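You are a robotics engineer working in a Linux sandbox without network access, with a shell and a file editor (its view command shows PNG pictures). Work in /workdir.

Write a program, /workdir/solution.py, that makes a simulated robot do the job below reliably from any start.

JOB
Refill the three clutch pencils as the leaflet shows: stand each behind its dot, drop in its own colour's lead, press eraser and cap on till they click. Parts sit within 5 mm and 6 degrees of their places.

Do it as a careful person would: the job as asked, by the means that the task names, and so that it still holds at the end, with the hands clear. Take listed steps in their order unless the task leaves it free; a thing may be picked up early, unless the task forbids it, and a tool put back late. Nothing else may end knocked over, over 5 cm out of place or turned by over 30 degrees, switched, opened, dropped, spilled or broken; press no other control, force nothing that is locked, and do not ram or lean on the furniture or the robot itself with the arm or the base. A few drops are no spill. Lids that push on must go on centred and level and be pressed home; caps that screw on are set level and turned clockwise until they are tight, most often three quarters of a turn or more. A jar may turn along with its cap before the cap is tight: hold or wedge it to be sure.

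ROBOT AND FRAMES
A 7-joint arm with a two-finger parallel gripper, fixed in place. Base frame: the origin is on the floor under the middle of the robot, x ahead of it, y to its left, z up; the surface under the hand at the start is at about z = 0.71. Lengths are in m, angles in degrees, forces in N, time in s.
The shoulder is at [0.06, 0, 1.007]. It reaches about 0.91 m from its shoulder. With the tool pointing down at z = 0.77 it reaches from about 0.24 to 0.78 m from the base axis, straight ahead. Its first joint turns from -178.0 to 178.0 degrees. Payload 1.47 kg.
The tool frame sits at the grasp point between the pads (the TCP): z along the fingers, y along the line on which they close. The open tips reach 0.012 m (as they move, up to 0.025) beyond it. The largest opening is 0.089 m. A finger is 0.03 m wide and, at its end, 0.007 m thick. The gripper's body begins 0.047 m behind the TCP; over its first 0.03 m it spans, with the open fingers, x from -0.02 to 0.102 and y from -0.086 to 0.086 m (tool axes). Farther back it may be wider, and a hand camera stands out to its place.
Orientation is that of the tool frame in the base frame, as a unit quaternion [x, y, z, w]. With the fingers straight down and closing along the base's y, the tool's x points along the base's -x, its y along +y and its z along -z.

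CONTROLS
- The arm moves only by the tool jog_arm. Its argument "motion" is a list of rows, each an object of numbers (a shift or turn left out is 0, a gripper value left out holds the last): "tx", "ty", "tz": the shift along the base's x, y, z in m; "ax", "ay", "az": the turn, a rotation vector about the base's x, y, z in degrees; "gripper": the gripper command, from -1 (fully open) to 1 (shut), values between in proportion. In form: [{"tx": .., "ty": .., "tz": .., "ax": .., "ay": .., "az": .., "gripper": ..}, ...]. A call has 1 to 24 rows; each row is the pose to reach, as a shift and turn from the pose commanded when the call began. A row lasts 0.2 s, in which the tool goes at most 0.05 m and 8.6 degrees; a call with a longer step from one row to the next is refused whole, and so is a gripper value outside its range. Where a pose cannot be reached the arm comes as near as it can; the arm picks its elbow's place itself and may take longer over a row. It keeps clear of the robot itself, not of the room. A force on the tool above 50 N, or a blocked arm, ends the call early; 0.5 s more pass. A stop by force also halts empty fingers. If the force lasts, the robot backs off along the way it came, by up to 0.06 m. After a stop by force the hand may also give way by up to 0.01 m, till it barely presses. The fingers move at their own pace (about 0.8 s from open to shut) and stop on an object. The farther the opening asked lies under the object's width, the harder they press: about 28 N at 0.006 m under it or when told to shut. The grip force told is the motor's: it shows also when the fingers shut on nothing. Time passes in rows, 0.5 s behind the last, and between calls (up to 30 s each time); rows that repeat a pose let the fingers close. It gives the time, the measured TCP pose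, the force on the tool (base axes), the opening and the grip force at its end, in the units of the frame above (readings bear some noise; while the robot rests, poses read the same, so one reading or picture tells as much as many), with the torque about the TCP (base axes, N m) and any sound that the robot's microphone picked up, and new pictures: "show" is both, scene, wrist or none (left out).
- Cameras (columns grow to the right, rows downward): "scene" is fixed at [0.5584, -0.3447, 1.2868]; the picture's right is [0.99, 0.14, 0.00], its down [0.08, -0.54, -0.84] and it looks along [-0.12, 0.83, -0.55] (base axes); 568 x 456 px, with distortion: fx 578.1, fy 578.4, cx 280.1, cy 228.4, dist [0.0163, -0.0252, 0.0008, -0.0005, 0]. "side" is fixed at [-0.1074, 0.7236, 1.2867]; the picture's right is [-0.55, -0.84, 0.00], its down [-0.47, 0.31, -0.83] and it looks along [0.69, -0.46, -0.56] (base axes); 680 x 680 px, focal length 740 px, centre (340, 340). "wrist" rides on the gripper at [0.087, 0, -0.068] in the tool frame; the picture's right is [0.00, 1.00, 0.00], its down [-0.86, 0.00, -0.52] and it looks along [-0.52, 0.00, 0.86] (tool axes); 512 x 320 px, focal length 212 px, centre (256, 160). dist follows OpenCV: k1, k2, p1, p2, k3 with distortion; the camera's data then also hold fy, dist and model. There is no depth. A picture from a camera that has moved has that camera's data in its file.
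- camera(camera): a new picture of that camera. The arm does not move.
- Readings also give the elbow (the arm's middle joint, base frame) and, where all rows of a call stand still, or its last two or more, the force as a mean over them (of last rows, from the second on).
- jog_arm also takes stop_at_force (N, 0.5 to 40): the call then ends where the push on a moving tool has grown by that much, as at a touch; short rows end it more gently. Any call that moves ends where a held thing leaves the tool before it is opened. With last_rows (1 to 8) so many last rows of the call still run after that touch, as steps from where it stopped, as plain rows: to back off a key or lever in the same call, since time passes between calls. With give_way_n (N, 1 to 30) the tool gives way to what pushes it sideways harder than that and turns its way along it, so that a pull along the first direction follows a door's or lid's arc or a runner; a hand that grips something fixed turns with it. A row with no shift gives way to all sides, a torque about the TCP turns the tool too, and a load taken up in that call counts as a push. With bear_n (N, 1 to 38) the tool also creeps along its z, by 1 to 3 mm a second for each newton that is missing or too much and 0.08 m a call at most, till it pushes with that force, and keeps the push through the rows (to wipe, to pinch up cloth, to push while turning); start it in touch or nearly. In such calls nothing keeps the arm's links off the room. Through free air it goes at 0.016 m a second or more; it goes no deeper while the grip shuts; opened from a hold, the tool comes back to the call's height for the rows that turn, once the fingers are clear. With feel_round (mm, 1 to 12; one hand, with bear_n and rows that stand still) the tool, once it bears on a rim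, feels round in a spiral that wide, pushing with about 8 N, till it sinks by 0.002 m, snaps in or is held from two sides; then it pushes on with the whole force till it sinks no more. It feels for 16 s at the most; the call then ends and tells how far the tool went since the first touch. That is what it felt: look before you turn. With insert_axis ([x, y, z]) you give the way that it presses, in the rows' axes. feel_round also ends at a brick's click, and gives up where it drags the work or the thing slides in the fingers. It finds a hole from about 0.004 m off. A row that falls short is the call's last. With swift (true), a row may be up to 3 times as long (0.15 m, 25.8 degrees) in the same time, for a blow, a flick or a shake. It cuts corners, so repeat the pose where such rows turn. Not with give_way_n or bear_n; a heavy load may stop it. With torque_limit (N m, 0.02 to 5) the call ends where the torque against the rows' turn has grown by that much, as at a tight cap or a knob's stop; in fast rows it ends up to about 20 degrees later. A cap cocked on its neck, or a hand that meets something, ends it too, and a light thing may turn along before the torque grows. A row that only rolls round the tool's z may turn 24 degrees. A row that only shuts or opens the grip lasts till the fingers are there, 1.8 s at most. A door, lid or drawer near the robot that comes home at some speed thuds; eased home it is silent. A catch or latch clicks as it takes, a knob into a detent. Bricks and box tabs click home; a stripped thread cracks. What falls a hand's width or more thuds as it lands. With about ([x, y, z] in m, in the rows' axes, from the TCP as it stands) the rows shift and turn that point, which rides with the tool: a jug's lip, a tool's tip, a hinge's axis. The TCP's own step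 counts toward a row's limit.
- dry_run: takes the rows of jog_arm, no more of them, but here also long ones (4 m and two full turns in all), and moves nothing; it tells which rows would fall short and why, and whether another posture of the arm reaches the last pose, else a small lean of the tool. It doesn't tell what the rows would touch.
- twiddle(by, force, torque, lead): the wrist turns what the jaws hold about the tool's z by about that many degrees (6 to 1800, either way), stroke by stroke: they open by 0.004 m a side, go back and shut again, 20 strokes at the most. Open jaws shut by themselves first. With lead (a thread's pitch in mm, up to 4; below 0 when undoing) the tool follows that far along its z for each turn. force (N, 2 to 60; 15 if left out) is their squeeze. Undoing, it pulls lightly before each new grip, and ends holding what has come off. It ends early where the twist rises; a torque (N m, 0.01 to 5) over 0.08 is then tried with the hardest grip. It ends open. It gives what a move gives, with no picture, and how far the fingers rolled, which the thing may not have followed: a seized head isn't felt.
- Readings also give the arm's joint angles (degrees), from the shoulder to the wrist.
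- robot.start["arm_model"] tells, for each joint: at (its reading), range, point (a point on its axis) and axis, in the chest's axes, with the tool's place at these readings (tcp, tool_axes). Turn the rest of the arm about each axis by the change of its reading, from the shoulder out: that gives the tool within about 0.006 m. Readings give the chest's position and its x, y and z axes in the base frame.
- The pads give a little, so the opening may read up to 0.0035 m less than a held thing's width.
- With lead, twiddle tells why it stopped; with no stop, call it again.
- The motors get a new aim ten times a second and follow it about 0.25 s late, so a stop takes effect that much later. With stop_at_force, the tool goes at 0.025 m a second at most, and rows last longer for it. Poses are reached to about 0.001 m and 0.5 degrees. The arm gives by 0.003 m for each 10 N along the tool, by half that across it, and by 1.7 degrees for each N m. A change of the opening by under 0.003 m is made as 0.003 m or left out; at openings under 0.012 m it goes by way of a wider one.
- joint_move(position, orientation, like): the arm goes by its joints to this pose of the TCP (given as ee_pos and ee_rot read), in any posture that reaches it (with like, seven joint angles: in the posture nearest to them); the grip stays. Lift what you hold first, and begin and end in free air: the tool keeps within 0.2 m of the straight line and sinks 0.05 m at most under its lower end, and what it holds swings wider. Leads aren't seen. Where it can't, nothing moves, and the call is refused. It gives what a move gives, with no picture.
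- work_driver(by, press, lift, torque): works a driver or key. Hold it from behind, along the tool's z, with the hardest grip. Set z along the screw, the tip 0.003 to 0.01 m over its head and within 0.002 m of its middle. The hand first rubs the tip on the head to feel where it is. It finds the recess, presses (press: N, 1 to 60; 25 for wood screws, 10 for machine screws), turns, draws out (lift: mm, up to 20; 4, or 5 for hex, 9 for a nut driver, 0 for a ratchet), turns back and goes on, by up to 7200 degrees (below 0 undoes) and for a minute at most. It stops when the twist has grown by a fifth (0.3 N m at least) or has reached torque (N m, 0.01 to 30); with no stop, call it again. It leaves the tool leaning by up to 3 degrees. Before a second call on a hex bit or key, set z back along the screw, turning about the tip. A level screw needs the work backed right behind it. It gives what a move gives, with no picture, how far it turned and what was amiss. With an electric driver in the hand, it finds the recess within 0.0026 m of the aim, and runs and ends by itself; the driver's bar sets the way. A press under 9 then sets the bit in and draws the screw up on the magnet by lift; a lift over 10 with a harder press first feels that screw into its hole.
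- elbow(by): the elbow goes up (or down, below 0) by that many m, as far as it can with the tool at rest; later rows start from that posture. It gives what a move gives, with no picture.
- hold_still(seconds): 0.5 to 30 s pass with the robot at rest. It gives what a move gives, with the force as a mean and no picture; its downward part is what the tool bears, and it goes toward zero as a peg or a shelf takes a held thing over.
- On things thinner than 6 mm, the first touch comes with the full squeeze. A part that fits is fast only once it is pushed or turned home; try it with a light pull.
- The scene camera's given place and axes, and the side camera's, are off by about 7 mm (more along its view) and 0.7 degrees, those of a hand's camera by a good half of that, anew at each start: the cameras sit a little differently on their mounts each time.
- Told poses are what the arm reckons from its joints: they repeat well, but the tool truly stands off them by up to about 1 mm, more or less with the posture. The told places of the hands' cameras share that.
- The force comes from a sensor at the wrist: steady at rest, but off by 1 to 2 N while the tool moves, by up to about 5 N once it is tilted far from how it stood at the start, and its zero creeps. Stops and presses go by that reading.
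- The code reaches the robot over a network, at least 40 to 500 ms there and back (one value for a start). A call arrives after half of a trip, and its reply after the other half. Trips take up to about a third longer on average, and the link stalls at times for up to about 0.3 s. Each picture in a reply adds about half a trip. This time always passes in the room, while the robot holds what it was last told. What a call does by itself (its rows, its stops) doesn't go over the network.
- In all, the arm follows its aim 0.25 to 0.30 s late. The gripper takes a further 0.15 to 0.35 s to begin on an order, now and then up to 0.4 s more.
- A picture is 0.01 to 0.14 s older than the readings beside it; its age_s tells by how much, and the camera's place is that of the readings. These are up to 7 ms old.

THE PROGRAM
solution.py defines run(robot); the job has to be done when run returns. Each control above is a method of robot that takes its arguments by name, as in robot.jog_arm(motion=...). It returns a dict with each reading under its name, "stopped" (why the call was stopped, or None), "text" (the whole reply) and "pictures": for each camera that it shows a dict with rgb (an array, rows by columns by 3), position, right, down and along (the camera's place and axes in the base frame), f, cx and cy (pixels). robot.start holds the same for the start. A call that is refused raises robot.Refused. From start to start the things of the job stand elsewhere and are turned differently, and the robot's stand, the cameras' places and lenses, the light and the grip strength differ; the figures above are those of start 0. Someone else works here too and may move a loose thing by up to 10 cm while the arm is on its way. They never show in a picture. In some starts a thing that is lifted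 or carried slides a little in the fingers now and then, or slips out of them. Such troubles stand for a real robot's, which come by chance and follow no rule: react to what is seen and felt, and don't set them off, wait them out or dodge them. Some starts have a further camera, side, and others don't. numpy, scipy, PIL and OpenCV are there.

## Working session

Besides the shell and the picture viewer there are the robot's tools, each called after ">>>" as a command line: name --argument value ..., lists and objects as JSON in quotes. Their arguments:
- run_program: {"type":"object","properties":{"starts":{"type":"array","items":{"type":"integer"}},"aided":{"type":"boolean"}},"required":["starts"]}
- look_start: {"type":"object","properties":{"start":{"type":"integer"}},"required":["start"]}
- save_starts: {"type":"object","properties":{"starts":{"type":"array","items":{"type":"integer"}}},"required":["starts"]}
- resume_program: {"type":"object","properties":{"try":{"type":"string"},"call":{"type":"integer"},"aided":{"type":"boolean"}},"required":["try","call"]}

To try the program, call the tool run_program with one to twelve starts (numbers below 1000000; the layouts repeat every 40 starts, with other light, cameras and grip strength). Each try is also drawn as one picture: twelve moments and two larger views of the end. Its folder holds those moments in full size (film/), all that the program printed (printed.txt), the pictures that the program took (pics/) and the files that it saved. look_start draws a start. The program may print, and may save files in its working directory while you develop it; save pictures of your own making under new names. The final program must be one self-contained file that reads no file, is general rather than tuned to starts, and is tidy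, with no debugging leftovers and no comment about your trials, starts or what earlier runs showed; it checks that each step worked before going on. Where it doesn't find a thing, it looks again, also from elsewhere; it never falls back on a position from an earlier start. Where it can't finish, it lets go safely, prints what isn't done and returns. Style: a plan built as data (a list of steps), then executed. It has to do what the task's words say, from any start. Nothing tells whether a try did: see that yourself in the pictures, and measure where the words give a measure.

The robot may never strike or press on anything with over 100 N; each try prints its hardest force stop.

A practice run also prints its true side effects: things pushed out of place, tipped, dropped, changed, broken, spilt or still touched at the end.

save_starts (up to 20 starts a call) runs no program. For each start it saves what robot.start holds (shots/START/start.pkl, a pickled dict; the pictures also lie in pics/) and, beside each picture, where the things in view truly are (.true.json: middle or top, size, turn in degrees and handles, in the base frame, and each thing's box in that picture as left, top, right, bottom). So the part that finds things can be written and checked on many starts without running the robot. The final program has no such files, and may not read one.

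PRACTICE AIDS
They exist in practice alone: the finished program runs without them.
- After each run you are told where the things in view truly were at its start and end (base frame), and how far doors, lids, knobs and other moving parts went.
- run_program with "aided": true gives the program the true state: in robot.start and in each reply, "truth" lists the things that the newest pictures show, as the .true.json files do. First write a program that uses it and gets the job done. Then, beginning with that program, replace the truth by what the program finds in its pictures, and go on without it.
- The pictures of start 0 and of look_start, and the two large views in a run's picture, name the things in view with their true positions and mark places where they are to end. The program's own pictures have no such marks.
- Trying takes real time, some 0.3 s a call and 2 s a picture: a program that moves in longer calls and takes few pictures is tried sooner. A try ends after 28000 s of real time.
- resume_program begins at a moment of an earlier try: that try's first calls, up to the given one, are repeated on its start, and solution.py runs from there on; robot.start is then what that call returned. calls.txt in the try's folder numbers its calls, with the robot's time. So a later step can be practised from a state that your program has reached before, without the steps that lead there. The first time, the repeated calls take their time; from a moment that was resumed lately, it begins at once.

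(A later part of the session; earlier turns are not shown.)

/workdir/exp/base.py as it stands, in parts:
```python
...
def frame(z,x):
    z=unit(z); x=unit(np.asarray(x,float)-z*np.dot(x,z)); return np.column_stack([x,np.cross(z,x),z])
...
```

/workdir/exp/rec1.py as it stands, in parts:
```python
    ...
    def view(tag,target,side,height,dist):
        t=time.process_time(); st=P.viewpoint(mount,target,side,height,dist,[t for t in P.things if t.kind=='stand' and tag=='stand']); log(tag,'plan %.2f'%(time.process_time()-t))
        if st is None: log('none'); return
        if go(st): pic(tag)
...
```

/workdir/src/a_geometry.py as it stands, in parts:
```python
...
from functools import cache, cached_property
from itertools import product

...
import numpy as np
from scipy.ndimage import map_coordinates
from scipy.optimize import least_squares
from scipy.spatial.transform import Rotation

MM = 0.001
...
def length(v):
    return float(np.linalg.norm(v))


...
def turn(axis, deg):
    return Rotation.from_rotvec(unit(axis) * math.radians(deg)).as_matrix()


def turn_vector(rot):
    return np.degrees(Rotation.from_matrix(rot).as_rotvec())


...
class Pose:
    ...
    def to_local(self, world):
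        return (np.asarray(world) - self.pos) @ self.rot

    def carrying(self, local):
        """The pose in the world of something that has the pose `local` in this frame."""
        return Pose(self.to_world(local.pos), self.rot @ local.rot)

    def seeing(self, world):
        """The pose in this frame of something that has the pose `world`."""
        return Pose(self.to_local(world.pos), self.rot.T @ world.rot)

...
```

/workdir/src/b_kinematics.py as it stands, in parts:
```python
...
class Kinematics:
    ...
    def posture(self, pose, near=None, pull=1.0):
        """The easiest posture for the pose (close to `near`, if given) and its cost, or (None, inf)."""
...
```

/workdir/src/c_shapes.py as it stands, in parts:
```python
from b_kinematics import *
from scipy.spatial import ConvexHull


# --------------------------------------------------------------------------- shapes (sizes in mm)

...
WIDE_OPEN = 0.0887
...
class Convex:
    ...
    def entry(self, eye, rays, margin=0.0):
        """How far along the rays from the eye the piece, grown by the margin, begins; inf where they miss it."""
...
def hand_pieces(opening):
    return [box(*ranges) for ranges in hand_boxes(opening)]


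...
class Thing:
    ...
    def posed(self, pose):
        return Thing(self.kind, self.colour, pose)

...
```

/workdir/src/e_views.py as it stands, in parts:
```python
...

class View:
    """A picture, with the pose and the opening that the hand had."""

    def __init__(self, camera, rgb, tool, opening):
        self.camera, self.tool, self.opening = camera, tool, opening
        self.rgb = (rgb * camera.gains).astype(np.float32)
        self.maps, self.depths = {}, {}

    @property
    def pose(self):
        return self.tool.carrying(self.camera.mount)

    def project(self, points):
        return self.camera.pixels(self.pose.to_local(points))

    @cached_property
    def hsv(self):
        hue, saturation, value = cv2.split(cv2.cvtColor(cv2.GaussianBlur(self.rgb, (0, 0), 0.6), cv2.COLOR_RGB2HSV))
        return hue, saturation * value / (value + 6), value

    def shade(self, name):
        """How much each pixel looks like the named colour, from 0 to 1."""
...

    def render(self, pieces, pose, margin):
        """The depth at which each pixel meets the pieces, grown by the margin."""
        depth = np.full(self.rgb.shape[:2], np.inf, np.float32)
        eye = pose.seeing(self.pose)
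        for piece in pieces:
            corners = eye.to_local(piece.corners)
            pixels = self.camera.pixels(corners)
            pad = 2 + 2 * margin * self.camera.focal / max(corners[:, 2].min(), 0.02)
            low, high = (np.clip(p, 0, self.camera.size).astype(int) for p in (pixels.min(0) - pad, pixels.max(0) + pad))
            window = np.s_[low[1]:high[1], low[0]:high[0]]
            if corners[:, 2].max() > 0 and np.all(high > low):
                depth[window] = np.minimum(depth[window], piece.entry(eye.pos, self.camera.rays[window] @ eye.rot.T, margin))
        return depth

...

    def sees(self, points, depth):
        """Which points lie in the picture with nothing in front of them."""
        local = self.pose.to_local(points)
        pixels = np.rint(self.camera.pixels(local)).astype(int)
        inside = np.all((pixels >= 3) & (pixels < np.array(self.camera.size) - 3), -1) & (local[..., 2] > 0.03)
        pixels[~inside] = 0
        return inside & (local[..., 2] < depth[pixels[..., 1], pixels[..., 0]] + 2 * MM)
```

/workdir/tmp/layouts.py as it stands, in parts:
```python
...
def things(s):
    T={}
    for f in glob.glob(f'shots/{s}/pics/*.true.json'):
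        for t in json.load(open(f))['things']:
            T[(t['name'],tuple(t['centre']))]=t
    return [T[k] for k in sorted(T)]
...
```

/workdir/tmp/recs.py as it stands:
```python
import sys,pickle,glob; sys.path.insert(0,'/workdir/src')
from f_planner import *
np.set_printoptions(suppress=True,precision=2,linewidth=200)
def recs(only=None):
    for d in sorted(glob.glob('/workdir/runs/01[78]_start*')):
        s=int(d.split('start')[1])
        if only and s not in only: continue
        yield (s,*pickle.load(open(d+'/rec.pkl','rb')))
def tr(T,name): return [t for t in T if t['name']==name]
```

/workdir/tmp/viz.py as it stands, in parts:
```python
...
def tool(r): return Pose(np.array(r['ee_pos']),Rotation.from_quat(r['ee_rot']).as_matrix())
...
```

```bash
cd /workdir; cat src/e_vision.py src/e_world.py
```

```text
from e_views import *


# --------------------------------------------------------------------------- fitting shapes to pictures

@dataclass
class Slack:
    """How far a pose may be off: shifts in mm and turns in degrees, along and about some axes."""
    shifts: tuple
    turns: tuple
    axes: np.ndarray = field(default_factory=lambda: np.eye(3))

    def apply(self, pose, pivot, amounts):
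        spin = Rotation.from_rotvec(self.axes @ np.radians(amounts[3:6] * self.turns)).as_matrix()
        return Pose(pivot + spin @ (pose.pos - pivot) + self.axes @ (amounts[:3] * self.shifts) * MM, spin @ pose.rot)


@dataclass
class Edges:
    """Points on a thing's outline in a view, and where the picture has the edge along the normal of each."""
    view: View
    points: np.ndarray
    normals: np.ndarray
    places: np.ndarray
    weights: np.ndarray

    def misses(self, pose, camera_pose):
        pixels = self.view.camera.pixels(camera_pose.to_local(pose.to_world(self.points)))
        return np.sum(pixels * self.normals, 1) - self.places


def outline(view, thing, piece, depth):
    """The points of a piece's outline that show in the view, and their outward normals in the picture."""
    eye = thing.pose.seeing(view.pose)
    corners = eye.to_local(piece.corners)
    pixels = view.camera.pixels(corners)
    first = cv2.convexHull(pixels.astype(np.float32), returnPoints=False)[:, 0]
    second = np.roll(first, -1)
    sides = pixels[second] - pixels[first]
    ends = np.r_[0, np.cumsum(np.linalg.norm(sides, axis=1))]
    if corners[:, 2].min() < 0.02 or ends[-1] < 6:
        return np.empty((0, 3)), np.empty((0, 2))
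    side, share = np.divmod(np.interp(np.arange(0.3, ends[-1], max(1.5, ends[-1] / 160)), ends, np.arange(len(ends))), 1)
    side = side.astype(int)
    points = piece.corners[first[side]] * (1 - share[:, None]) + piece.corners[second[side]] * share[:, None]
    normals = unit(sides[side, ::-1] * [1, -1])
    shown = view.sees(thing.pose.to_world(points), depth)
    rays = points - eye.pos
    beside = rays + np.c_[normals, np.zeros(len(side))] @ eye.rot.T * corners[:, 2].mean() * 1.5 / view.camera.focal
    for other in thing.pieces:
        if other is not piece:
            shown &= other.entry(eye.pos, rays) > 0.995
            if other.colour == piece.colour:
                shown &= np.isinf(other.entry(eye.pos, beside))
    return points[shown], normals[shown]


def edge_offsets(view, colour, pixels, normals, reach):
    """How far outward of the pixels the colour ends, and how clearly."""
    steps = np.arange(-reach - 2, reach + 2.1, 0.5)
    shade = sample(view.shade(colour), pixels[:, None] + steps[:, None] * normals[:, None])
    drop = np.lib.stride_tricks.sliding_window_view(shade, 9, 1) @ np.array([1, 1, 1, 1, 0, -1, -1, -1, -1]) / 4
    best = np.argmax(drop * (1 - 0.5 * (steps[4:-4] / reach) ** 2), 1)
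    offsets, clearness = steps[4:-4][best], drop[np.arange(len(best)), best]
    steps = np.arange(-3, 3.1, 0.5)
    rgb = sample(view.rgb, pixels[:, None] + (offsets[:, None] + steps)[..., None] * normals[:, None])
    ends = np.stack([rgb[:, 1:3].mean(1), rgb[:, -3:-1].mean(1)], 1)
    tie = 0.03 * np.sum(ends.mean(1) ** 2, 1)[:, None, None] + 1
    mix = np.linalg.solve(ends @ ends.transpose(0, 2, 1) + tie + 0.1 * np.eye(2), ends @ rgb.transpose(0, 2, 1) + tie)
    inside = np.clip(mix[:, 0] / np.maximum(mix.sum(1), 0.2), 0, 1)[:, 3:-3]
    return offsets + 0.5 * np.sum(inside - 0.5, 1), ramp(clearness, 0.08, 0.4)


def find_edges(view, thing, others, reach):
    depth, found = view.depth(others), [(np.empty((0, 3)), np.empty((0, 2)), np.empty(0), np.empty(0))]
    for piece in thing.pieces:
        points, normals = outline(view, thing, piece, depth) if piece.colour else found[0][:2]
        if len(points):
            pixels = view.project(thing.pose.to_world(points))
            offsets, weights = edge_offsets(view, piece.colour, pixels, normals, reach)
            found.append((points, normals, np.sum(pixels * normals, 1) + offsets, weights))
    return Edges(view, *map(np.concatenate, zip(*found)))


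def solve(misses, weights, amounts, tolerance):
    """Robust least squares; the amounts are in units of how large they are expected to be."""
    for share in (4, 2, 1, 1):
        miss = misses(amounts)
        slopes = np.array([misses(amounts + step) - miss for step in 1e-4 * np.eye(len(amounts))]) / 1e-4
        weighted = slopes * weights / (1 + (miss / (share * tolerance)) ** 2)
        amounts = amounts - np.linalg.solve(weighted @ slopes.T + np.eye(len(amounts)), weighted @ miss + amounts)
    return amounts


def fit(thing, views, others, slack, reaches=(8, 5, 3, 2), pivot=None):
    """The thing moved till its outline lies on the pictures' edges, and the share of it that does."""
    start, pivot, amounts = thing.pose, thing.middle if pivot is None else pivot, np.zeros(7)
    eyes = [view.pose for view in views]
    for reach in reaches:
        edges = [find_edges(view, thing, others, reach) for view in views]
        weights = np.concatenate([e.weights for e in edges])

        def misses(amounts):
            pose = slack.apply(start, pivot, amounts)
            return np.concatenate([e.misses(pose, eye) for e, eye in zip(edges, eyes)]) + 0.1 * amounts[6]

        amounts = solve(misses, weights, amounts, 0.3 * reach)
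        thing = thing.posed(slack.apply(start, pivot, amounts))
    return thing, float(np.sum(weights * np.exp(-misses(amounts) ** 2)) / (len(weights) + 3))


def likeness(thing, views, others):
    """How well a part's outline covers its colour in the views: what both cover as a share of what either does."""
    colour, both, either = "white" if thing.kind == "eraser" else thing.colour, 0.0, 10.0
    for view in views:
        depth = view.render([piece for piece in thing.pieces if piece.colour == colour], thing.pose, 0.0)
        body, shown = np.isfinite(depth), depth < view.depth(others) + MM
        size = 2 * round(9 * MM * view.camera.focal / length(view.pose.pos - thing.middle)) + 1
        around = (cv2.dilate(shown.astype(np.uint8), np.ones((size, size))) > 0) & ~body
        around &= np.isinf(view.depth([other for other in others if other.kind not in ("rack", "rest")]))
        if shown.any() and around.any():
            ground = min(np.median(view.shade(colour)[around]) + 0.05, 0.4)
            inside, outside = (ramp(view.shade(colour)[pixels], ground, 0.8).sum() for pixels in (shown, around))
            both, either = both + inside, either + shown.sum() + outside
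    return float(both / either)


# --------------------------------------------------------------------------- searching pictures

def probes(kind, colour):
    """Groups of points in a thing's frame: their weight, and the colour that they show (or don't, below 0)."""
    def grid(xs, ys, zs):
        return np.array(list(product(xs, ys, zs)), float) * MM

    def rim(x, y, z):
        return np.vstack([grid((-x, x), np.linspace(-y, y, 5)[1:-1], [z]), grid(np.linspace(-x, x, 5)[1:-1], (-y, y), [z])])

    if kind == "stand":
        return [(0.4, "paint", grid((-50, 0, 50), [-21], [56])), (0.2, "dark", grid((-50, 0, 50), [4], [56])),
                (0.4, "white", grid((-75, -25, 25, 75), (-22, 22), [56])), (-0.4, "white", rim(105, 52, 56))]
    if kind == "rack":
        return [(0.5, "teal", grid((-45, 0, 45), [50], (24, 40))), (0.5, "brown", rim(68, 68, 11)),
                (-0.5, "brown", rim(86, 86, 11))]
    if kind == "leaflet":
        def board(xs, ups):
            return np.array([(x, up * LEAFLET_SLOPE - 96, up) for x in xs for up in ups]) * MM
        return [(1, "white", np.vstack([board(range(-200, 201, 50), [8]), board((-200, 200), (40, 80))])),
                (-0.5, "white", grid(range(-200, 201, 50), [-108], [0])), (-0.5, "white", board((-222, 222), (8, 40, 80)))]
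    size, aside = LENGTH[kind] / MM, RADIUS[kind] / MM + 5
    first, last = {"pencil": (16, 106), "lead": (4, 91), "eraser": (2, 14), "cap": (4, 24)}[kind]
    along = np.linspace(first, last, 3 + (last - first) // 15)
    inside, outside = ("white", "other") if kind == "eraser" else (colour, colour)
    return [(1, inside, grid([0], [0], along)), (-0.6, outside, grid((-aside, aside), [0], along)),
            (-0.4, outside, grid([0], [0], (-4, size + 4)))]


class Search:
    """Lays the views over each other on level planes, and slides things' probes across them."""

    def __init__(self, views, others, middle, reach, cell=2 * MM, blind=("leaflet",)):
        """The pixels that show things of the kinds `blind` are left out, whatever is in front of them."""
        self.views, self.depths, self.planes = views, [view.depth(others) for view in views], {}
        for view, depth in zip(views, self.depths):
            covered = np.isfinite(view.depth([thing for thing in others if thing.kind in blind]))
            depth[cv2.dilate(covered.astype(np.uint8), np.ones((5, 5))) > 0] = 0
        self.cell, self.corner, self.count = cell, np.array(middle[:2]) - reach, round(2 * reach / cell)

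    def plane(self, colour, height):
        if (colour, height) not in self.planes:
            total = np.zeros((self.count, self.count, 2), np.float32)
            for view, depth in zip(self.views, self.depths):
                eye, camera = view.pose, view.camera
                away = (height - eye.pos[2]) / np.minimum(camera.rays @ eye.rot[2], -1e-6)
                seen = ((away > 0) & (away < 1.5) & (away < depth + 2 * MM)).astype(np.float32)
                lens = np.array([[camera.focal, 0, camera.centre[0]], [0, camera.focal, camera.centre[1]], [0, 0, 1]])
                warp = lens @ np.column_stack([eye.rot[0] * self.cell, eye.rot[1] * self.cell,
                                               eye.to_local(np.r_[self.corner, height])])
                total += cv2.warpPerspective(np.dstack([seen * view.shade(colour), seen]), warp, total.shape[:2],
                                             flags=cv2.INTER_LINEAR | cv2.WARP_INVERSE_MAP)
            self.planes[colour, height] = total[..., 0] / (total[..., 1] + 0.3)
        return self.planes[colour, height]

    def find(self, kind, colour, poses, count=1):
        """The best places for the thing; it takes one of the poses, shifted level."""
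        best, which = np.full((self.count, self.count), -1, np.float32), np.zeros((self.count, self.count), int)
        for index, pose in enumerate(poses):
            score = np.zeros_like(best)
            for weight, shade, points in probes(kind, colour):
                for x, y, z in pose.to_world(points):
                    i, j = round(y / self.cell), round(x / self.cell)
                    if max(abs(i), abs(j)) < self.count:
                        part = self.plane(shade, round(z / 0.003) * 0.003)[max(i, 0):self.count + min(i, 0),
                                                                           max(j, 0):self.count + min(j, 0)]
                        score[max(-i, 0):, max(-j, 0):][:part.shape[0], :part.shape[1]] += weight / len(points) * part
            which[score > best] = index
            best = np.maximum(best, score)
        found, best = [], np.pad(best[8:-8, 8:-8], 8, constant_values=-1)
        for _ in range(count):
            i, j = np.unravel_index(np.argmax(best), best.shape)
            shift = np.r_[self.corner + np.array([j, i]) * self.cell, 0]
            found.append((float(best[i, j]), Thing(kind, colour, poses[which[i, j]].shifted(shift))))
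            cv2.circle(best, (int(j), int(i)), round(0.012 / self.cell), -1, -1)
        return found


def calibrate(camera, views, stand):
    """Sets the camera's mount and colour cast by views of the stand; gives the stand and the typical miss in pixels."""
    edges = []
    for view in views:
        score, near = Search([view], [], stand.pose.pos, 0.13).find("stand", None, [Pose(UP * stand.pose.pos, stand.pose.rot)])[0]
        near, share = fit(near, [view], [], Slack((5, 5, 5), (1, 1, 3)))
        if share > 0.5 and length(near.pose.pos - stand.pose.pos) < 0.03:
            edges.append(find_edges(view, near, [], 2))
    on_mount, on_table = Slack((6, 6, 6), (0.6, 0.6, 0.6)), Slack((10, 10, 3), (0.02, 0.02, 2))

    def poses(amounts):
        return (on_mount.apply(camera.told_mount, camera.told_mount.pos, amounts[:6]),
                on_table.apply(stand.pose, stand.pose.pos, amounts[6:]))

    def misses(amounts):
        mount, pose = poses(amounts)
        return np.concatenate([e.misses(pose, e.view.tool.carrying(mount)) for e in edges]) + 0.1 * amounts[12]

    if len(edges) < 4:
        return stand, math.inf
    weights, amounts = np.concatenate([e.weights for e in edges]), np.zeros(13)
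    for tolerance in (3, 0.6):
        amounts = solve(misses, weights, amounts, tolerance)
    camera.mount, pose = poses(amounts)
    bare = pose.to_world(np.array(list(product((-70, -25, 25, 70), (-15, 20), [56]))) * MM)
    grey = np.median([sample(e.view.rgb, e.view.project(bare)) for e in edges], (0, 1))
    camera.gains = camera.gains * grey.mean() / grey
    return stand.posed(pose), float(np.median(np.abs(misses(amounts))))
from e_vision import *


# --------------------------------------------------------------------------- the things on the table

TABLE = 0.71
WORK_AREA = np.array([0.45, 0.35, TABLE]), 0.6
ON_TABLE = Slack((8, 8, 0.5), (0.05, 0.05, 4))
LOOSE = Slack((5, 5, 0.5), (2.5, 2.5, 15))
SEATED = Slack((1, 1, 0.7), (2, 2, 0))


def lying_pose(kind, middle, yaw):
    return Pose(middle - heading(yaw) * LENGTH[kind] / 2, np.column_stack([heading(yaw + 90), UP, heading(yaw)]))


def nearest_views(views, point, others, count=4):
    seeing = [view for view in views if view.sees(point[None], view.depth(others))[0]]
    return sorted(seeing or views, key=lambda view: length(view.pose.pos - point))[:count]


def darkness(views, others, points, reference):
    """By what share the points are darker than the reference points of each view, or None where none shows them."""
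    ratios = [np.percentile(sample(view.hsv[2], view.project(points)), 30) /
              (np.percentile(sample(view.hsv[2], view.project(reference(view))), 30) + 1)
              for view in views if view.sees(np.vstack([points, reference(view)]), view.depth(others)).all()]
    return 1 - np.median(ratios) if ratios else None


def right_way(thing, views, others):
    """Above 0 where a pencil's dark grip or a cap's dark mouth is at the end that its pose says, else below 0."""
    if thing.kind == "pencil":
        grip = np.outer((0.03, 0.04, 0.05), UP)
        return darkness(views, others, thing.pose.to_world(grip), lambda _: thing.reversed().pose.to_world(grip)) or 0.0
    if thing.kind != "cap":
        return 0.0

    def body(view):
        out = unit(np.cross(thing.axis, np.cross(view.pose.pos - thing.middle, thing.axis)))
        return np.array([thing.at(h) + out * RADIUS["cap"] for h in np.linspace(0.006, 0.022, 5)])

    verdict = 0.0
    for way, sign in ((thing, 1), (thing.reversed(), -1)):
        facing = [view for view in views if 0.4 < unit(way.middle - view.pose.pos) @ way.axis < 0.93]
        dark = darkness(facing, others, way.pose.to_world([heading(a) * 3.5 * MM for a in range(0, 360, 30)]), body)
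        verdict += 0.0 if dark is None else sign * np.clip(dark - 0.3, -0.4, 0.4)
    return verdict


class Scene:
    """Where the things are, as the pictures have shown."""

    def __init__(self):
        self.things, self.table = [], TABLE

    def get(self, kind, colour=None):
        return next((thing for thing in self.things if (thing.kind, thing.colour) == (kind, colour)), None)

    def without(self, *things):
        return [thing for thing in self.things if thing not in things]

    def forget(self, *things):
        self.things = self.without(*things)

    def ground(self, point):
        """The height of the table or plate under the point."""
        heights = [self.table]
        for thing in self.things:
            if thing.kind in ("stand", "rack", "rest"):
                corners = thing.pieces[0].corners
                if np.all(np.abs(thing.pose.to_local(point)[:2]) < corners.max(0)[:2]):
                    heights.append(thing.pose.pos[2] + corners[:, 2].max())
        return max(heights)

    def find_fixture(self, kind, views):
        others = [thing for thing in self.things if thing.kind in FIXTURES and thing.kind != kind]
        poses = [Pose(UP * self.table, turn(UP, yaw)) for yaw in range(0, 360, 4)]
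        score, thing = Search(views, others, *WORK_AREA, 3 * MM).find(kind, None, poses)[0]
        thing, share = fit(thing, views, others, ON_TABLE)
        if score < 0.3 or share < 0.25:
            return False
        self.things = self.without(self.get(kind)) + [thing]
        return True

    def resting_poses(self, kind):
        """The ways in which a loose part may rest: the height of the ground under it, and its poses."""
        def lying(level):
            step = {"pencil": 6, "lead": 4}.get(kind, 20)
            return [lying_pose(kind, UP * (level + RADIUS[kind]), yaw) for yaw in range(0, 180, step)]

        table, rack, rest, stand = self.table + np.array([0, 11, 6, 56]) * MM
        ways = [(level, lying(level)) for level in (table, rack, rest, stand)]
        if kind == "pencil":
            return [(None, lying(table + 21 * MM))] + ways
        if kind == "eraser":
            return ways[:3] + [(table, [Pose(UP * (table + LENGTH[kind]), np.diag([-1.0, 1.0, -1.0]))])]
        return ways if kind == "lead" else ways + [(level, [Pose(UP * level, np.eye(3))]) for level in (table, rack)]

    def bears(self, thing, level):
        """Whether the ground under the thing is at that level."""
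        return level is None or any(abs(self.ground(thing.middle + 3 * MM * heading(a)) - level) < 3 * MM
                                    for a in range(0, 360, 60))

    def racked(self, kind, colour):
        """A part of the kind in each of the rack's places for it."""
        y, z = {"lead": (50, 11), "eraser": (0, 5), "cap": (-50, 11)}[kind]
        return [Thing(kind, colour, Pose(self.get("rack").pose.to_world(np.array([x, y, z]) * MM), np.eye(3)))
                for x in (-45, 0, 45)]

    def places(self, kind, colour, views, others, middle, reach, cell, count):
        """The likeliest places of a loose part, best first, each with the best guesses of how it rests there."""
        search = Search(views, others, middle, reach, cell, ("leaflet", "stand") if kind == "eraser" else ("leaflet",))
        found, places = [], []
        for level, poses in self.resting_poses(kind):
            found += [(score, thing) for score, thing in search.find(kind, colour, poses, count)
                      if score > 0.25 and self.bears(thing, level)]
            if kind == "pencil" and any(score > 0.5 for score, _ in found):
                break
        if kind != "pencil":
            near = [thing for thing in self.racked(kind, colour) if length((thing.middle - middle)[:2]) < reach]
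            found += [(1.0, thing) for thing in near if likeness(thing, views, others) > 0.25]
        for _, thing in sorted(found, key=lambda pair: -pair[0]):
            place = next((p for p in places if length(p[0].middle - thing.middle) < 3 * MM + LENGTH[kind] / 2), None)
            if place:
                place.append(thing)
            else:
                places.append([thing])
        return [place[:4] for place in places[:count]]

    def judge(self, guesses, views, others):
        """The merit and the fitted pose of the guess that looks best, either way round."""
        results = []
        for guess in guesses:
            for way in (guess, guess.reversed()) if guess.lying or guess.kind == "cap" else (guess,):
                way, share = fit(way, views, others, LOOSE)
                merit = 0.3 * share + 0.7 * likeness(way, views, others)
                results.append((merit + 0.3 * right_way(way, views, others) + 0.06 * min(way.axis[2], 0), merit, way))
        return max(results, key=lambda result: result[0])[1:]

    def find_loose(self, kind, colour, views, count=1):
        """Adds up to that many parts of the kind that the views show."""
        places = self.places(kind, colour, views, self.things, *WORK_AREA, 2 * MM, 3 * count)
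        judged = [self.judge(place, nearest_views(views, place[0].middle, self.things), self.things) for place in places]
        self.judged = judged
        for merit, thing in judged: thing.merit = merit
        self.things += [thing for merit, thing in sorted(judged, key=lambda pair: -pair[0])[:count] if merit > 0.4]

    def find_lead(self, colour, views):
        tubes = self.racked("lead", colour)
        near = nearest_views(views, tubes[1].top, self.things)
        lead, share = max((fit(tube, near, self.things, SEATED) for tube in tubes), key=lambda pair: pair[1])
        if share > 0.35:
            self.things.append(lead); lead.merit = share
        else:
            self.find_loose("lead", colour, views)

    def examine(self, thing, views):
        """Sets the pose of a loose part by close views; tells whether it is still there."""
        others = self.without(thing)
        places = self.places(thing.kind, thing.colour, views, others, thing.middle, LENGTH[thing.kind] / 2 + 0.03, MM, 1)
        merit, near = self.judge(places[0], views, others) if places else (0, None)
        if merit > 0.45:
            thing.pose = near.pose
        thing.merit = merit
        return merit > 0.45
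```

```bash
cd /workdir; cat exp/rec1.py; ls tmp exp; cat tmp/draw.py tmp/v4.py tmp/layouts.py tmp/mont.py
```

```text
import sys,pickle,time; sys.path.insert(0,'/workdir/src')
from f_planner import *
np.set_printoptions(suppress=True,precision=1,linewidth=200)
LOG=open('log.txt','w')
def log(*a): print(*a,file=LOG,flush=True)
def run(robot):
    a=Arm(robot); P=Planner(robot.start); L=[]; TR={}
    w=robot.start['pictures']['wrist']; mount=a.pose.seeing(Pose(w['position'],np.column_stack([w['right'],w['down'],w['along']])))
    def truth(r):
        for t in r.get('truth',[]):
            for k in list(TR):
                if k[0]==t['name'] and length(np.array(k[1])-t['centre'])<0.004: del TR[k]
            TR[(t['name'],tuple(t['centre']))]=t
        P.things=[]
        for t in TR.values():
            k={'pencil stand':'stand','pencil rest':'rest','refill rack':'rack','pencil leaflet':'leaflet'}.get(t['name']); c=np.array(t['centre'])
            if k: P.things.append(Thing(k,None,Pose(np.r_[c[:2],.71],turn(UP,t['yaw']))))
            if t['name']=='colour lead': P.things.append(Thing('lead','pink',Pose(c-UP*.0475,np.eye(3))))
    truth(robot.start)
    def go(st):
        cl=P.cloud(a.opening); up=P.above(a.pose,cl)
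        if up.pos[2]>a.pose.pos[2]+.002: a.move(up)
        for way in P.routes(a.joints,st.posture,cl):
            if all(a.swing(P.kinematics.forward(q)[2][0] if q is not st.posture else st.above,q) for q in way): break
            log('refused',a.joints,way)
        else: log('NO ROUTE',a.joints,st.posture); return False
        if length(st.pose.pos-a.pose.pos)>.003: r=a.move(st.pose,rest=1); 
        log('  at',len(way),(a.pose.pos-st.pose.pos)*1000,st.posture.round(),a.joints.round())
        return True
    def pic(tag):
        r=a.jog(show='wrist'); truth(r); L.append((tag,{k:v for k,v in r.items() if k!='text'}))
    def view(tag,target,side,height,dist):
        t=time.process_time(); st=P.viewpoint(mount,target,side,height,dist,[t for t in P.things if t.kind=='stand' and tag=='stand']); log(tag,'plan %.2f'%(time.process_time()-t))
        if st is None: log('none'); return
        if go(st): pic(tag)
    sh=P.kinematics.shoulder*[1,1,0]
    for b in (45,75,15):
        T=pose_with(mount.pos,sh+heading(b)*.45+UP*1.16,hand_axes(b,40)); st=P.station(T,WIDE_OPEN)[1]
        if go(st): pic('sweep')
    log([t.kind for t in P.things])
    get=lambda k:[t for t in P.things if t.kind==k][0]
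    s=get('stand'); b=bearing(s.pose.pos-sh)
    for da,h,d in ((180,60,.2),(110,55,.2),(40,70,.2),(0,90,.16),(-40,70,.2),(-110,55,.2)): view('stand',s.at(.056),b+da,h,d)
    for k in ('rest','rack'):
        if not any(t.kind==k for t in P.things): log('no',k); continue
        s=get(k); b=bearing(s.pose.pos-sh)
        for da,h,d in ((110,60,.26),(180,80,.26),(-110,60,.26)): view(k,s.at(.03),b+da,h,d)
    for t in list(TR.values()):
        if t['name']=='eraser plug' or t['name']=='push cap' and t['tilt']>40:
            for da in (90,-90): view(t['name'][0],np.array(t['centre']),t['yaw']+da,70 if t['name'][0]=='e' else 50,.14)
    pickle.dump((robot.start,L,list(TR.values())),open('rec.pkl','wb'))
exp:
__pycache__
base.py
e1.py
e10.py
e11.py
e2.py
e3.py
e4.py
e5.py
e6.py
e7.py
e8.py
e9.py
lib.py
rec1.py

tmp:
a.png
b.png
cal.pkl
cal1.py
cal2.py
cls.py
draw.py
e.png
found.pkl
lay0.png
lay1.png
layouts.py
lg.sh
mont.py
ov.py
overlay.py
overview.py
p.png
recs.py
recview.py
show.py
t.py
v1.py
v2.py
v3.py
v4.py
v5.py
v6.py
viz.py
import sys; sys.path.insert(0,'/workdir/src'); sys.path.insert(0,'/workdir/tmp')
from recs import *
def draw(v,things,sc=2,crop=None,gain=1.5,edges=None):
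    im=cv2.resize((v.rgb*gain).clip(0,255).astype(np.uint8),None,fx=sc,fy=sc,interpolation=cv2.INTER_CUBIC)
    P=lambda uv:np.rint(((uv+.5)*sc-.5)*16).astype(np.int32)
    for t in things:
        for pc in t.pieces:
            X=t.pose.to_world(pc.corners)
            if v.pose.to_local(X)[:,2].min()<.02: continue
            uv=v.project(X)
            if len(X)<=8:
                for i in range(len(X)):
                    for j in range(i):
                        if ((np.abs(pc.corners[[i,j]]@pc.planes[:,:3].T+pc.planes[:,3])<1e-6).all(0)).sum()>=2: cv2.line(im,tuple(map(int,P(uv[i]))),tuple(map(int,P(uv[j]))),(255,255,0),1,cv2.LINE_AA,4)
            else: cv2.polylines(im,[P(cv2.convexHull(uv.astype(np.float32))[:,0])],True,(0,255,255) if pc is not t.pieces[0] else (255,40,40),1,cv2.LINE_AA,4)
    for e,t in edges or []:
        uv=v.project(t.pose.to_world(e.points)); uv=uv-e.normals*e.misses(t.pose,v.pose)[:,None]
        for p,w in zip(uv,e.weights): cv2.circle(im,tuple(map(int,P(p))),16,(int(255*(1-w)),int(255*w),0),-1,cv2.LINE_AA,4)
    if crop is not None:
        c,r=crop; c=np.rint((v.project(c)+.5)*sc).astype(int).clip(0,[im.shape[1],im.shape[0]]); im=cv2.copyMakeBorder(im,r,r,r,r,0)[c[1]:c[1]+2*r,c[0]:c[0]+2*r].copy()
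    return im
def save(ims,cols,name='a'):
    ims=list(ims)
    while len(ims)%cols: ims.append(ims[0]*0)
    cv2.imwrite(f'/workdir/tmp/{name}.png',np.vstack([np.hstack(ims[i:i+cols]) for i in range(0,len(ims),cols)])[:,:,::-1])
def mkviews(cam,L): return [(tag,View(cam,r['pictures']['wrist']['rgb'],tool_pose(r),r['opening'])) for tag,r in L]
from draw import *
import time
CAL=pickle.load(open('cal.pkl','rb'))
NAME={'pencil':'clutch pencil','lead':'colour lead','eraser':'eraser plug','cap':'push cap'}
W={}; ims=[]
def err(t,T): return min([length(t.middle-g['centre']) for g in tr(T,NAME[t.kind])],default=1)*1000
def tag(t): return '-' if t.lying else '^' if t.axis[2]>0 else 'v'
for s,st,L,T in recs(list(map(int,sys.argv[2:]))):
    cam=Camera(st); cam.mount,cam.gains,sp=CAL[s]; V=mkviews(cam,L); sw=[v for t,v in V if t in sys.argv[1].split(',')]; t0=time.time()
    S=Scene(); S.table=sp.pos[2]
    for k in ('stand','leaflet','rack'): assert S.find_fixture(k,sw),k
    for c in COLOURS: S.find_loose('pencil',c,sw)
    for c in COLOURS: S.find_lead(c,sw)
    for c in COLOURS: S.find_loose('cap',c,sw)
    S.find_loose('eraser',None,sw,3)
    print(s,' '.join('%s%s%.2f/%.1f'%(t.kind[0],tag(t),t.merit,err(t,T)) for t in S.things if t.kind in NAME),'false',['%.2f'%m for m,t in S.judged if err(t,T)>9],'%.1fs'%(time.time()-t0))
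    W[s]=S
pickle.dump(W,open('found.pkl','wb'))
import json,pickle,numpy as np,glob,cv2
def things(s):
    T={}
    for f in glob.glob(f'shots/{s}/pics/*.true.json'):
        for t in json.load(open(f))['things']:
            T[(t['name'],tuple(t['centre']))]=t
    return [T[k] for k in sorted(T)]
if __name__=='__main__':
  names=set()
  tiles=[]
  for s in range(40):
    T=things(s)
    im=np.full((400,500,3),255,np.uint8)
    P=lambda x,y:(int((x+0.05)*480),int(400-(y+0.08)*480))
    for t in T:
        names.add(t['name'])
        c=np.array(t['centre'][:2]);a=np.radians(t['yaw']);sx,sy,sz=t['size']
        if t['tilt']>45: sx,sy=sz,sy
        u=np.array([np.cos(a),np.sin(a)]);v=np.array([-u[1],u[0]])
        pts=np.array([P(*(c+u*i*sx/2+v*j*sy/2)) for i,j in[(1,1),(1,-1),(-1,-1),(-1,1)]])
        col={'eraser plug':(0,0,255),'push cap':(255,0,0),'colour lead':(0,150,0)}.get(t['name'],(0,0,0))
        cv2.polylines(im,[pts],True,col,2 if t['tilt']>45 and sz<.05 else 1)
    cv2.circle(im,P(0.06,0),5,(0,0,0),-1)
    cv2.putText(im,str(s),(10,30),0,1,(0,0,0),2)
    cv2.rectangle(im,(0,0),(499,399),(128,128,128))
    tiles.append(im)
    g=lambda n:[t for t in T if t['name']==n]
    print(s,'stand',[(t['centre'][:2],t['yaw']) for t in g('pencil stand')],'rest',[(t['centre'][:2],t['yaw']) for t in g('pencil rest')],'rack',[(t['centre'][:2],t['yaw']) for t in g('refill rack')],'leaf',[(t['centre'][:2],t['yaw']) for t in g('pencil leaflet')],'E',[(t['tilt'],t['centre'][2]) for t in g('eraser plug')],'C',[(t['tilt'],t['centre'][2]) for t in g('push cap')],'L',[t['tilt'] for t in g('colour lead')],'P',[t['yaw'] for t in g('clutch pencil')])
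  print(names)
  for k in range(2):
    cv2.imwrite(f'tmp/lay{k}.png',np.vstack([np.hstack(tiles[k*20+r*4:k*20+r*4+4]) for r in range(5)]))
import sys,cv2,numpy as np
out=sys.argv[1]; cols=int(sys.argv[2]); sc=float(sys.argv[3]); fs=sys.argv[4:]
ims=[]
for f in fs:
    crop=None
    if ':' in f: f,c=f.split(':'); crop=list(map(int,c.split(',')))
    m=cv2.imread(f)
    if crop: m=m[crop[1]:crop[3],crop[0]:crop[2]]
    m=cv2.resize(m,None,fx=sc,fy=sc,interpolation=cv2.INTER_CUBIC)
    cv2.putText(m,f.split('/')[-1][:-4],(4,14),0,.5,(0,255,255),1); ims.append(m)
h=max(m.shape[0] for m in ims); w=max(m.shape[1] for m in ims)
W=np.zeros((h*((len(ims)+cols-1)//cols),w*cols,3),np.uint8)
for i,m in enumerate(ims): W[i//cols*h:i//cols*h+m.shape[0],i%cols*w:i%cols*w+m.shape[1]]=m
cv2.imwrite(out,W)
```

View /workdir/start0/pics/000_scene.png

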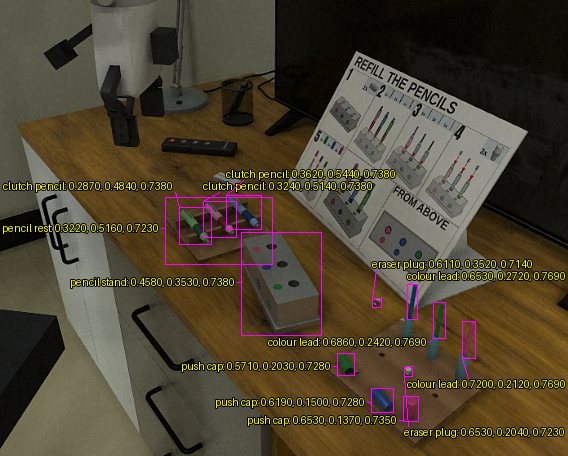

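```bash
cd /workdir; cat exp/e11.py | head -60; cat tmp/v2.py; cat tmp/recs.py; python3 - <<'E'
import sys; sys.path.insert(0,'tmp'); sys.path.insert(0,'src')
from layouts import things
from c_shapes import *
rows=[]
for s in range(40):
    T=things(s); L=[t for t in T if t['name']=='pencil leaflet']
    if not L: print(s,'none'); continue
    L=L[0]; P=Pose(np.array(L['centre']),turn(UP,L['yaw']))
    r=[L['yaw']]
    for n in ('pencil rest','refill rack','pencil stand'):
        g=[t for t in T if t['name']==n]
        r+= list(P.to_local(g[0]['centre'])[:2]) if g else [np.nan]*2
    rows.append(r)
rows=np.array(rows); print(np.nanmin(rows,0).round(3)); print(np.nanmax(rows,0).round(3))
E
```

```text
import sys; sys.path.insert(0,'/workdir/exp')
from lib import *
def run(robot):
    a=Arm(robot)
    c=np.array([.561,.393,.714])+OFF
    R=hand_axes(42,0); L=np.array([0,0,0.0247]); T=pose_with(L,c-UP*0.0032,R)
    a.grip(0.02); a.travel(T.shifted([0,0,0.25])); a.settle(T.shifted([0,0,0.02]),show='wrist')
    exact(a,[0,0,0],T.pos+UP*0.004,R,tol=.0005,tries=3)
    a.shift([0,0,-0.008],step=0.001,stop_at_force=2.5,show='wrist'); log('  table at',a.pose.to_world(L)*1000)
    a.grip(0.002,show='wrist'); G=a.pose; a.shift([0,0,0.01],step=.005,show='wrist')
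    R=hand_axes(-48,0); a.move(Pose(a.pose.pos,R),hold=1)
    a.shift([0,0,-0.02],step=0.001,stop_at_force=2.5,show='wrist'); a.grip(0.012,show='wrist'); a.grip(0.02); a.shift([0,0,0.05],step=.01,show='wrist')
    log(truth(a.last,'eraser plug'))
    c=min((np.array(t['centre']) for t in truth(a.last,'eraser plug')),key=lambda p:length(p-c))+OFF
    d=heading(132)
    R=hand_axes(132,45); L=np.array([-0.0154,0,0.0247]); T=pose_with(L,c-d*0.004-UP*0.0032,R)
    a.shift([0,0,.2]); a.travel(T.shifted([0,0,0.2])); a.settle(T.shifted([0,0,0.02]),show='wrist')
    exact(a,[0,0,0],T.pos+UP*0.004,R,tol=.0005,tries=3)
    a.shift([0,0,-0.008],step=0.001,stop_at_force=2.5,show='wrist'); log('  table at',a.pose.to_world(L)*1000)
    a.grip(0.002,show='wrist'); G=a.pose; a.shift([0,0,0.02],step=.005,show='wrist'); a.shift([0,0,0.25],show='wrist')
    tip=G.to_local(c+d*0.008); log(tip*1000)
    R=hand_axes(130,-45); a.travel(pose_with(tip,top(-1)+UP*0.12,R))
    a.move(pose_with(tip,top(-1)+UP*0.02,R))
    for d in ((0,0),(1.2,0),(-1.2,0),(0,1.2),(0,-1.2),(2.4,0),(-2.4,0)):
        exact(a,tip,top(-1)+UP*0.003+(heading(130)*d[0]+heading(220)*d[1])*MM,R,tol=.0005,tries=3)
        a.shift([0,0,-0.012],step=0.001,stop_at_force=2.5,show='wrist',tag='try %s'%(d,)); log('   tip',(a.pose.to_world(tip)-top(-1))*1000)
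        if (a.pose.to_world(tip)-top(-1))[2]<-0.004: break
        a.shift([0,0,0.004])
    for f in (5,10,20):
        if 'heard' in a.last: break
        a.shift([0,0,-0.012],step=0.001,stop_at_force=f,show='wrist',tag='press %d'%f); log('   tip',(a.pose.to_world(tip)-top(-1))*1000)
    a.grip(0.03);a.shift([0,0,0.02],show='both'); log(truth(a.last,'eraser plug'))
from draw import *
import time
out={}
for s,st,L,T in recs():
    cam=Camera(st); V=mkviews(cam,L); sw=[v for t,v in V if t=='sweep']; t0=time.time()
    sc,t=Search(sw,[],(.45,.35),.6,3*MM).find('stand',None,[Pose(UP*.71,turn(UP,a)) for a in range(0,360,6)])[0]
    t,q=fit(t,sw,[],Slack((10,10,2),(.1,.1,5)))
    t,miss=calibrate(cam,sw+[v for t,v in V if t=='stand'],t); g=tr(T,'pencil stand')[0]
    print(s,'miss %.2f'%miss,'mount',(cam.mount.pos-cam.told_mount.pos)*1000,turn_vector(cam.mount.rot@cam.told_mount.rot.T),'stand',(t.pose.pos-g['centre']+UP*.028)*1000,'%.1f'%wrap(bearing(t.pose.rot[:,0])-g['yaw']),cam.gains,'%.1fs'%(time.time()-t0))
    out[s]=(cam.mount,cam.gains,t.pose)
pickle.dump(out,open('cal.pkl','wb'))
import sys,pickle,glob; sys.path.insert(0,'/workdir/src')
from f_planner import *
np.set_printoptions(suppress=True,precision=2,linewidth=200)
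def recs(only=None):
    for d in sorted(glob.glob('/workdir/runs/01[78]_start*')):
        s=int(d.split('start')[1])
        if only and s not in only: continue
        yield (s,*pickle.load(open(d+'/rec.pkl','rb')))
def tr(T,name): return [t for t in T if t['name']==name]
0 none
2 none
4 none
5 none
6 none
7 none
8 none
9 none
10 none
13 none
14 none
15 none
16 none
18 none
19 none
20 none
21 none
23 none
25 none
26 none
27 none
28 none
29 none
30 none
31 none
33 none
36 none
37 none
38 none
39 none
[-56.     -0.311  -0.346   0.119  -0.283  -0.066  -0.281]
[-34.     -0.105  -0.231   0.238  -0.196   0.102  -0.204]
```

```bash
cd /workdir; cat > src/d_arm.py <<'E'
from c_shapes import *


# --------------------------------------------------------------------------- the arm

class Trouble(Exception):
    """Something didn't go as planned."""


def tool_pose(reply):
    return Pose(np.array(reply["ee_pos"]), Rotation.from_quat(reply["ee_rot"]).as_matrix())


class Arm:
    """The robot's controls, and its newest readings."""

    ROWS = 24

    def __init__(self, robot):
        self.robot, self.clicks = robot, 0
        self.note(robot.start)

    def note(self, reply):
        self.pose, self.joints = tool_pose(reply), np.array(reply["joint angles"])
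        self.opening = reply["opening"]
        self.clicks += any(sound in str(reply.get("heard")) for sound in ("snap", "click"))
        log_reply(reply)  # dev
        return reply

    def move(self, pose, step=0.03, stop_at_force=None):
        """Goes straight to the pose in rows of that length; tells whether something stopped the tool."""
        options = {} if stop_at_force is None else {"stop_at_force": stop_at_force}
        for _ in range(8):
            shift, spin = pose.pos - self.pose.pos, turn_vector(pose.rot @ self.pose.rot.T)
            count = max(math.ceil(length(shift) / step), math.ceil(length(spin) / 7.0), 1)
            rows = [dict(zip(("tx", "ty", "tz", "ax", "ay", "az"), (np.r_[shift, spin] * (i + 1) / count).tolist()))
                    for i in range(min(count, self.ROWS))]
            stopped = self.note(self.robot.jog_arm(motion=rows, **options))["stopped"] is not None
            if stopped or count <= self.ROWS:
                break
        return stopped

    def swing(self, pose, posture):
        """A move by the joints; tells whether the robot took it on."""
        try:
            self.note(self.robot.joint_move(position=pose.pos.tolist(), like=posture.tolist(),
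                                            orientation=Rotation.from_matrix(pose.rot).as_quat().tolist()))
        except self.robot.Refused as why:
            log("refused", why, self.joints, posture)  # dev
            return False
        return True

    def grip(self, opening):
        self.note(self.robot.jog_arm(motion=[{"gripper": float(np.clip(1 - 2 * opening / WIDE_OPEN, -1, 1))}]))

    def picture(self):
        return self.note(self.robot.jog_arm(motion=[{"tz": 0.0}], show="wrist"))["pictures"]["wrist"]["rgb"]
E
python3 - <<'E'
import re
p='/workdir/src/a_geometry.py'; s=open(p).read()
s=s.replace("from scipy.ndimage import map_coordinates\nfrom scipy.optimize import least_squares\n","")
s=s.replace("from itertools import product","from itertools import permutations, product")
s=s.replace("from scipy.spatial.transform import Rotation\n","from scipy.spatial import ConvexHull\nfrom scipy.spatial.transform import Rotation\nfrom devlog import *  # dev\n")
open(p,'w').write(s)
p='/workdir/src/c_shapes.py'; s=open(p).read()
s=s.replace("from scipy.spatial import ConvexHull\n","")
open(p,'w').write(s)
p='/workdir/src/d_arm.py'; s=open(p).read()
s=s.replace("except self.robot.Refused as why:\n            log(\"refused\", why, self.joints, posture)  # dev","except self.robot.Refused:\n            log(\"refused\", sys.exc_info()[1], self.joints, posture)  # dev")
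open(p,'w').write(s)
E
cat > src/devlog.py <<'E'
import sys,time,pickle,os
import numpy as np
np.set_printoptions(suppress=True,precision=1,linewidth=200)
_F=[None]; NOW=[0.0]; DUMP=[]; CALLS=[-1]
def log(*a):
    if _F[0] is None: _F[0]=open('log.txt' if '/runs/' in os.getcwd() else '/dev/null','w')
    print('%6.1f'%NOW[0],*['%.2f'%x if isinstance(x,(float,np.floating)) else x for x in a],file=_F[0],flush=True)
    if os.environ.get('V'): print(*a)
def log_reply(r):
    NOW[0]=r['time']; CALLS[0]+=1
    odd={k:v for k,v in r.items() if v is not None and k not in ('time','ee_pos','ee_rot','force','moment','opening','gripper_force','joint angles','elbow','chest position','chest axes','text','pictures','arm_model','truth')}
    if odd: log('      .',CALLS[0],odd,np.array(r['force']))
def dump(tag,view,things,held=None):
    DUMP.append(dict(tag=tag,time=NOW[0],rgb=view.raw,tool=view.tool,opening=view.opening,things=[(t.kind,t.colour,t.pose) for t in things],held=held and (held.kind,held.colour,held.pose)))
    log('    view',len(DUMP)-1,tag,'call',CALLS[0])
def save_dump(start,camera):
    if '/runs/' in os.getcwd(): pickle.dump((start,camera.mount,camera.gains,DUMP),open('dump.pkl','wb'))
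E
grep -n "map_coordinates\|least_squares\|across(\|\.toward(\|shortest_turn" src/*.py
```

```text
src/a_geometry.py:51:def shortest_turn(a, b):
src/a_geometry.py:57:def across(axis):
```

```bash
cd /workdir; python3 - <<'E'
p='src/e_views.py'; s=open(p).read()
a=s.index('class View:'); b=s.index('    @property\n    def pose')
s=s[:a]+'''class View:
    """A picture, with the pose and the opening that the hand had, and the part that it held (in the tool frame)."""

    def __init__(self, camera, raw, tool, opening, held=None):
        self.camera, self.raw, self.tool, self.opening = camera, raw, tool, opening
        self.load = [held.posed(tool.carrying(held.pose))] if held else []
        self.rgb = (raw * camera.gains).astype(np.float32)
        self.maps, self.layers = {}, {}

    def from_tool(self):
        """The same picture, for fitting things in the tool frame."""
        return View(self.camera, self.raw, Pose(np.zeros(3), np.eye(3)), self.opening)

'''+s[b:]
a=s.index('    def render('); b=s.index('    def sees(')
s=s[:a]+'''    def patches(self, pieces, pose, margin=0.0):
        """Windows of the picture round the pieces, and the depths at which their pixels meet them."""
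        eye = pose.seeing(self.pose)
        for piece in pieces:
            corners = eye.to_local(piece.corners)
            pixels = self.camera.pixels(corners)
            pad = 2 + 2 * margin * self.camera.focal / max(corners[:, 2].min(), 0.02)
            low, high = (np.clip(p, 0, self.camera.size).astype(int) for p in (pixels.min(0) - pad, pixels.max(0) + pad))
            window = np.s_[low[1]:high[1], low[0]:high[0]]
            if corners[:, 2].max() > 0 and np.all(high > low):
                yield window, piece.entry(eye.pos, self.camera.rays[window] @ eye.rot.T, margin).astype(np.float32)

    def render(self, patches):
        depth = np.full(self.raw.shape[:2], np.inf, np.float32)
        for window, patch in patches:
            np.minimum(depth[window], patch, out=depth[window])
        return depth

    def depth(self, things):
        """The depth at which each pixel meets the hand, its load or one of the things."""
        shapes = [("hand", hand_pieces(round(self.opening, 3))[:8], self.tool, 0.0)]
        shapes += [(thing, thing.pieces, thing.pose, 0.0 if thing.kind in FIXTURES else 1.5 * MM)
                   for thing in things + self.load]
        for key, pieces, pose, margin in shapes:
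            known = self.layers.get(key)
            if known is None or known[0] is not pose or known[1] is not self.camera.mount:
                self.layers[key] = pose, self.camera.mount, list(self.patches(pieces, pose, margin))
        return self.render(patch for key, *_ in shapes for patch in self.layers[key][2])

'''+s[b:]
open(p,'w').write(s)
p='src/e_vision.py'; s=open(p).read()
s=s.replace("depth = view.render([piece for piece in thing.pieces if piece.colour == colour], thing.pose, 0.0)","depth = view.render(view.patches([piece for piece in thing.pieces if piece.colour == colour], thing.pose))")
open(p,'w').write(s)
E
cd tmp; time python3 v4.py sweep,rack 40 41 73
```

```text
41 p-0.75/0.6 p-0.84/0.5 p-0.71/0.6 l^0.95/0.4 l^0.84/0.6 l^0.92/1.0 c^0.87/0.4 c-0.86/1.0 c^0.77/0.3 e^0.78/1.5 e-0.59/2.3 e-0.56/0.9 false ['0.30', '0.23', '0.34', '0.28', '0.30', '0.32'] 8.2s
40 p-0.77/1.0 p-0.76/0.7 p-0.73/1.5 l^0.83/1.0 l^0.63/0.6 l^0.79/1.0 c^0.82/0.9 c-0.78/0.6 c-0.84/0.9 e-0.75/1.0 e^0.70/1.6 e-0.64/2.3 false ['0.34', '0.53', '0.21', '0.14', '0.30', '0.34'] 8.7s
73 p-0.80/0.9 p-0.82/1.0 p-0.78/1.5 l^0.89/1.1 l^0.82/0.7 l^0.88/1.0 c^0.86/0.9 c^0.68/1.6 c^0.79/0.9 e-0.68/1.4 e-0.58/1.3 e-0.48/76.0 false ['0.00', '0.27', '0.32', '0.32', '0.32', '0.48', '0.30'] 7.9s
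real	0m25.560s
user	0m26.266s
sys	0m1.030s
```

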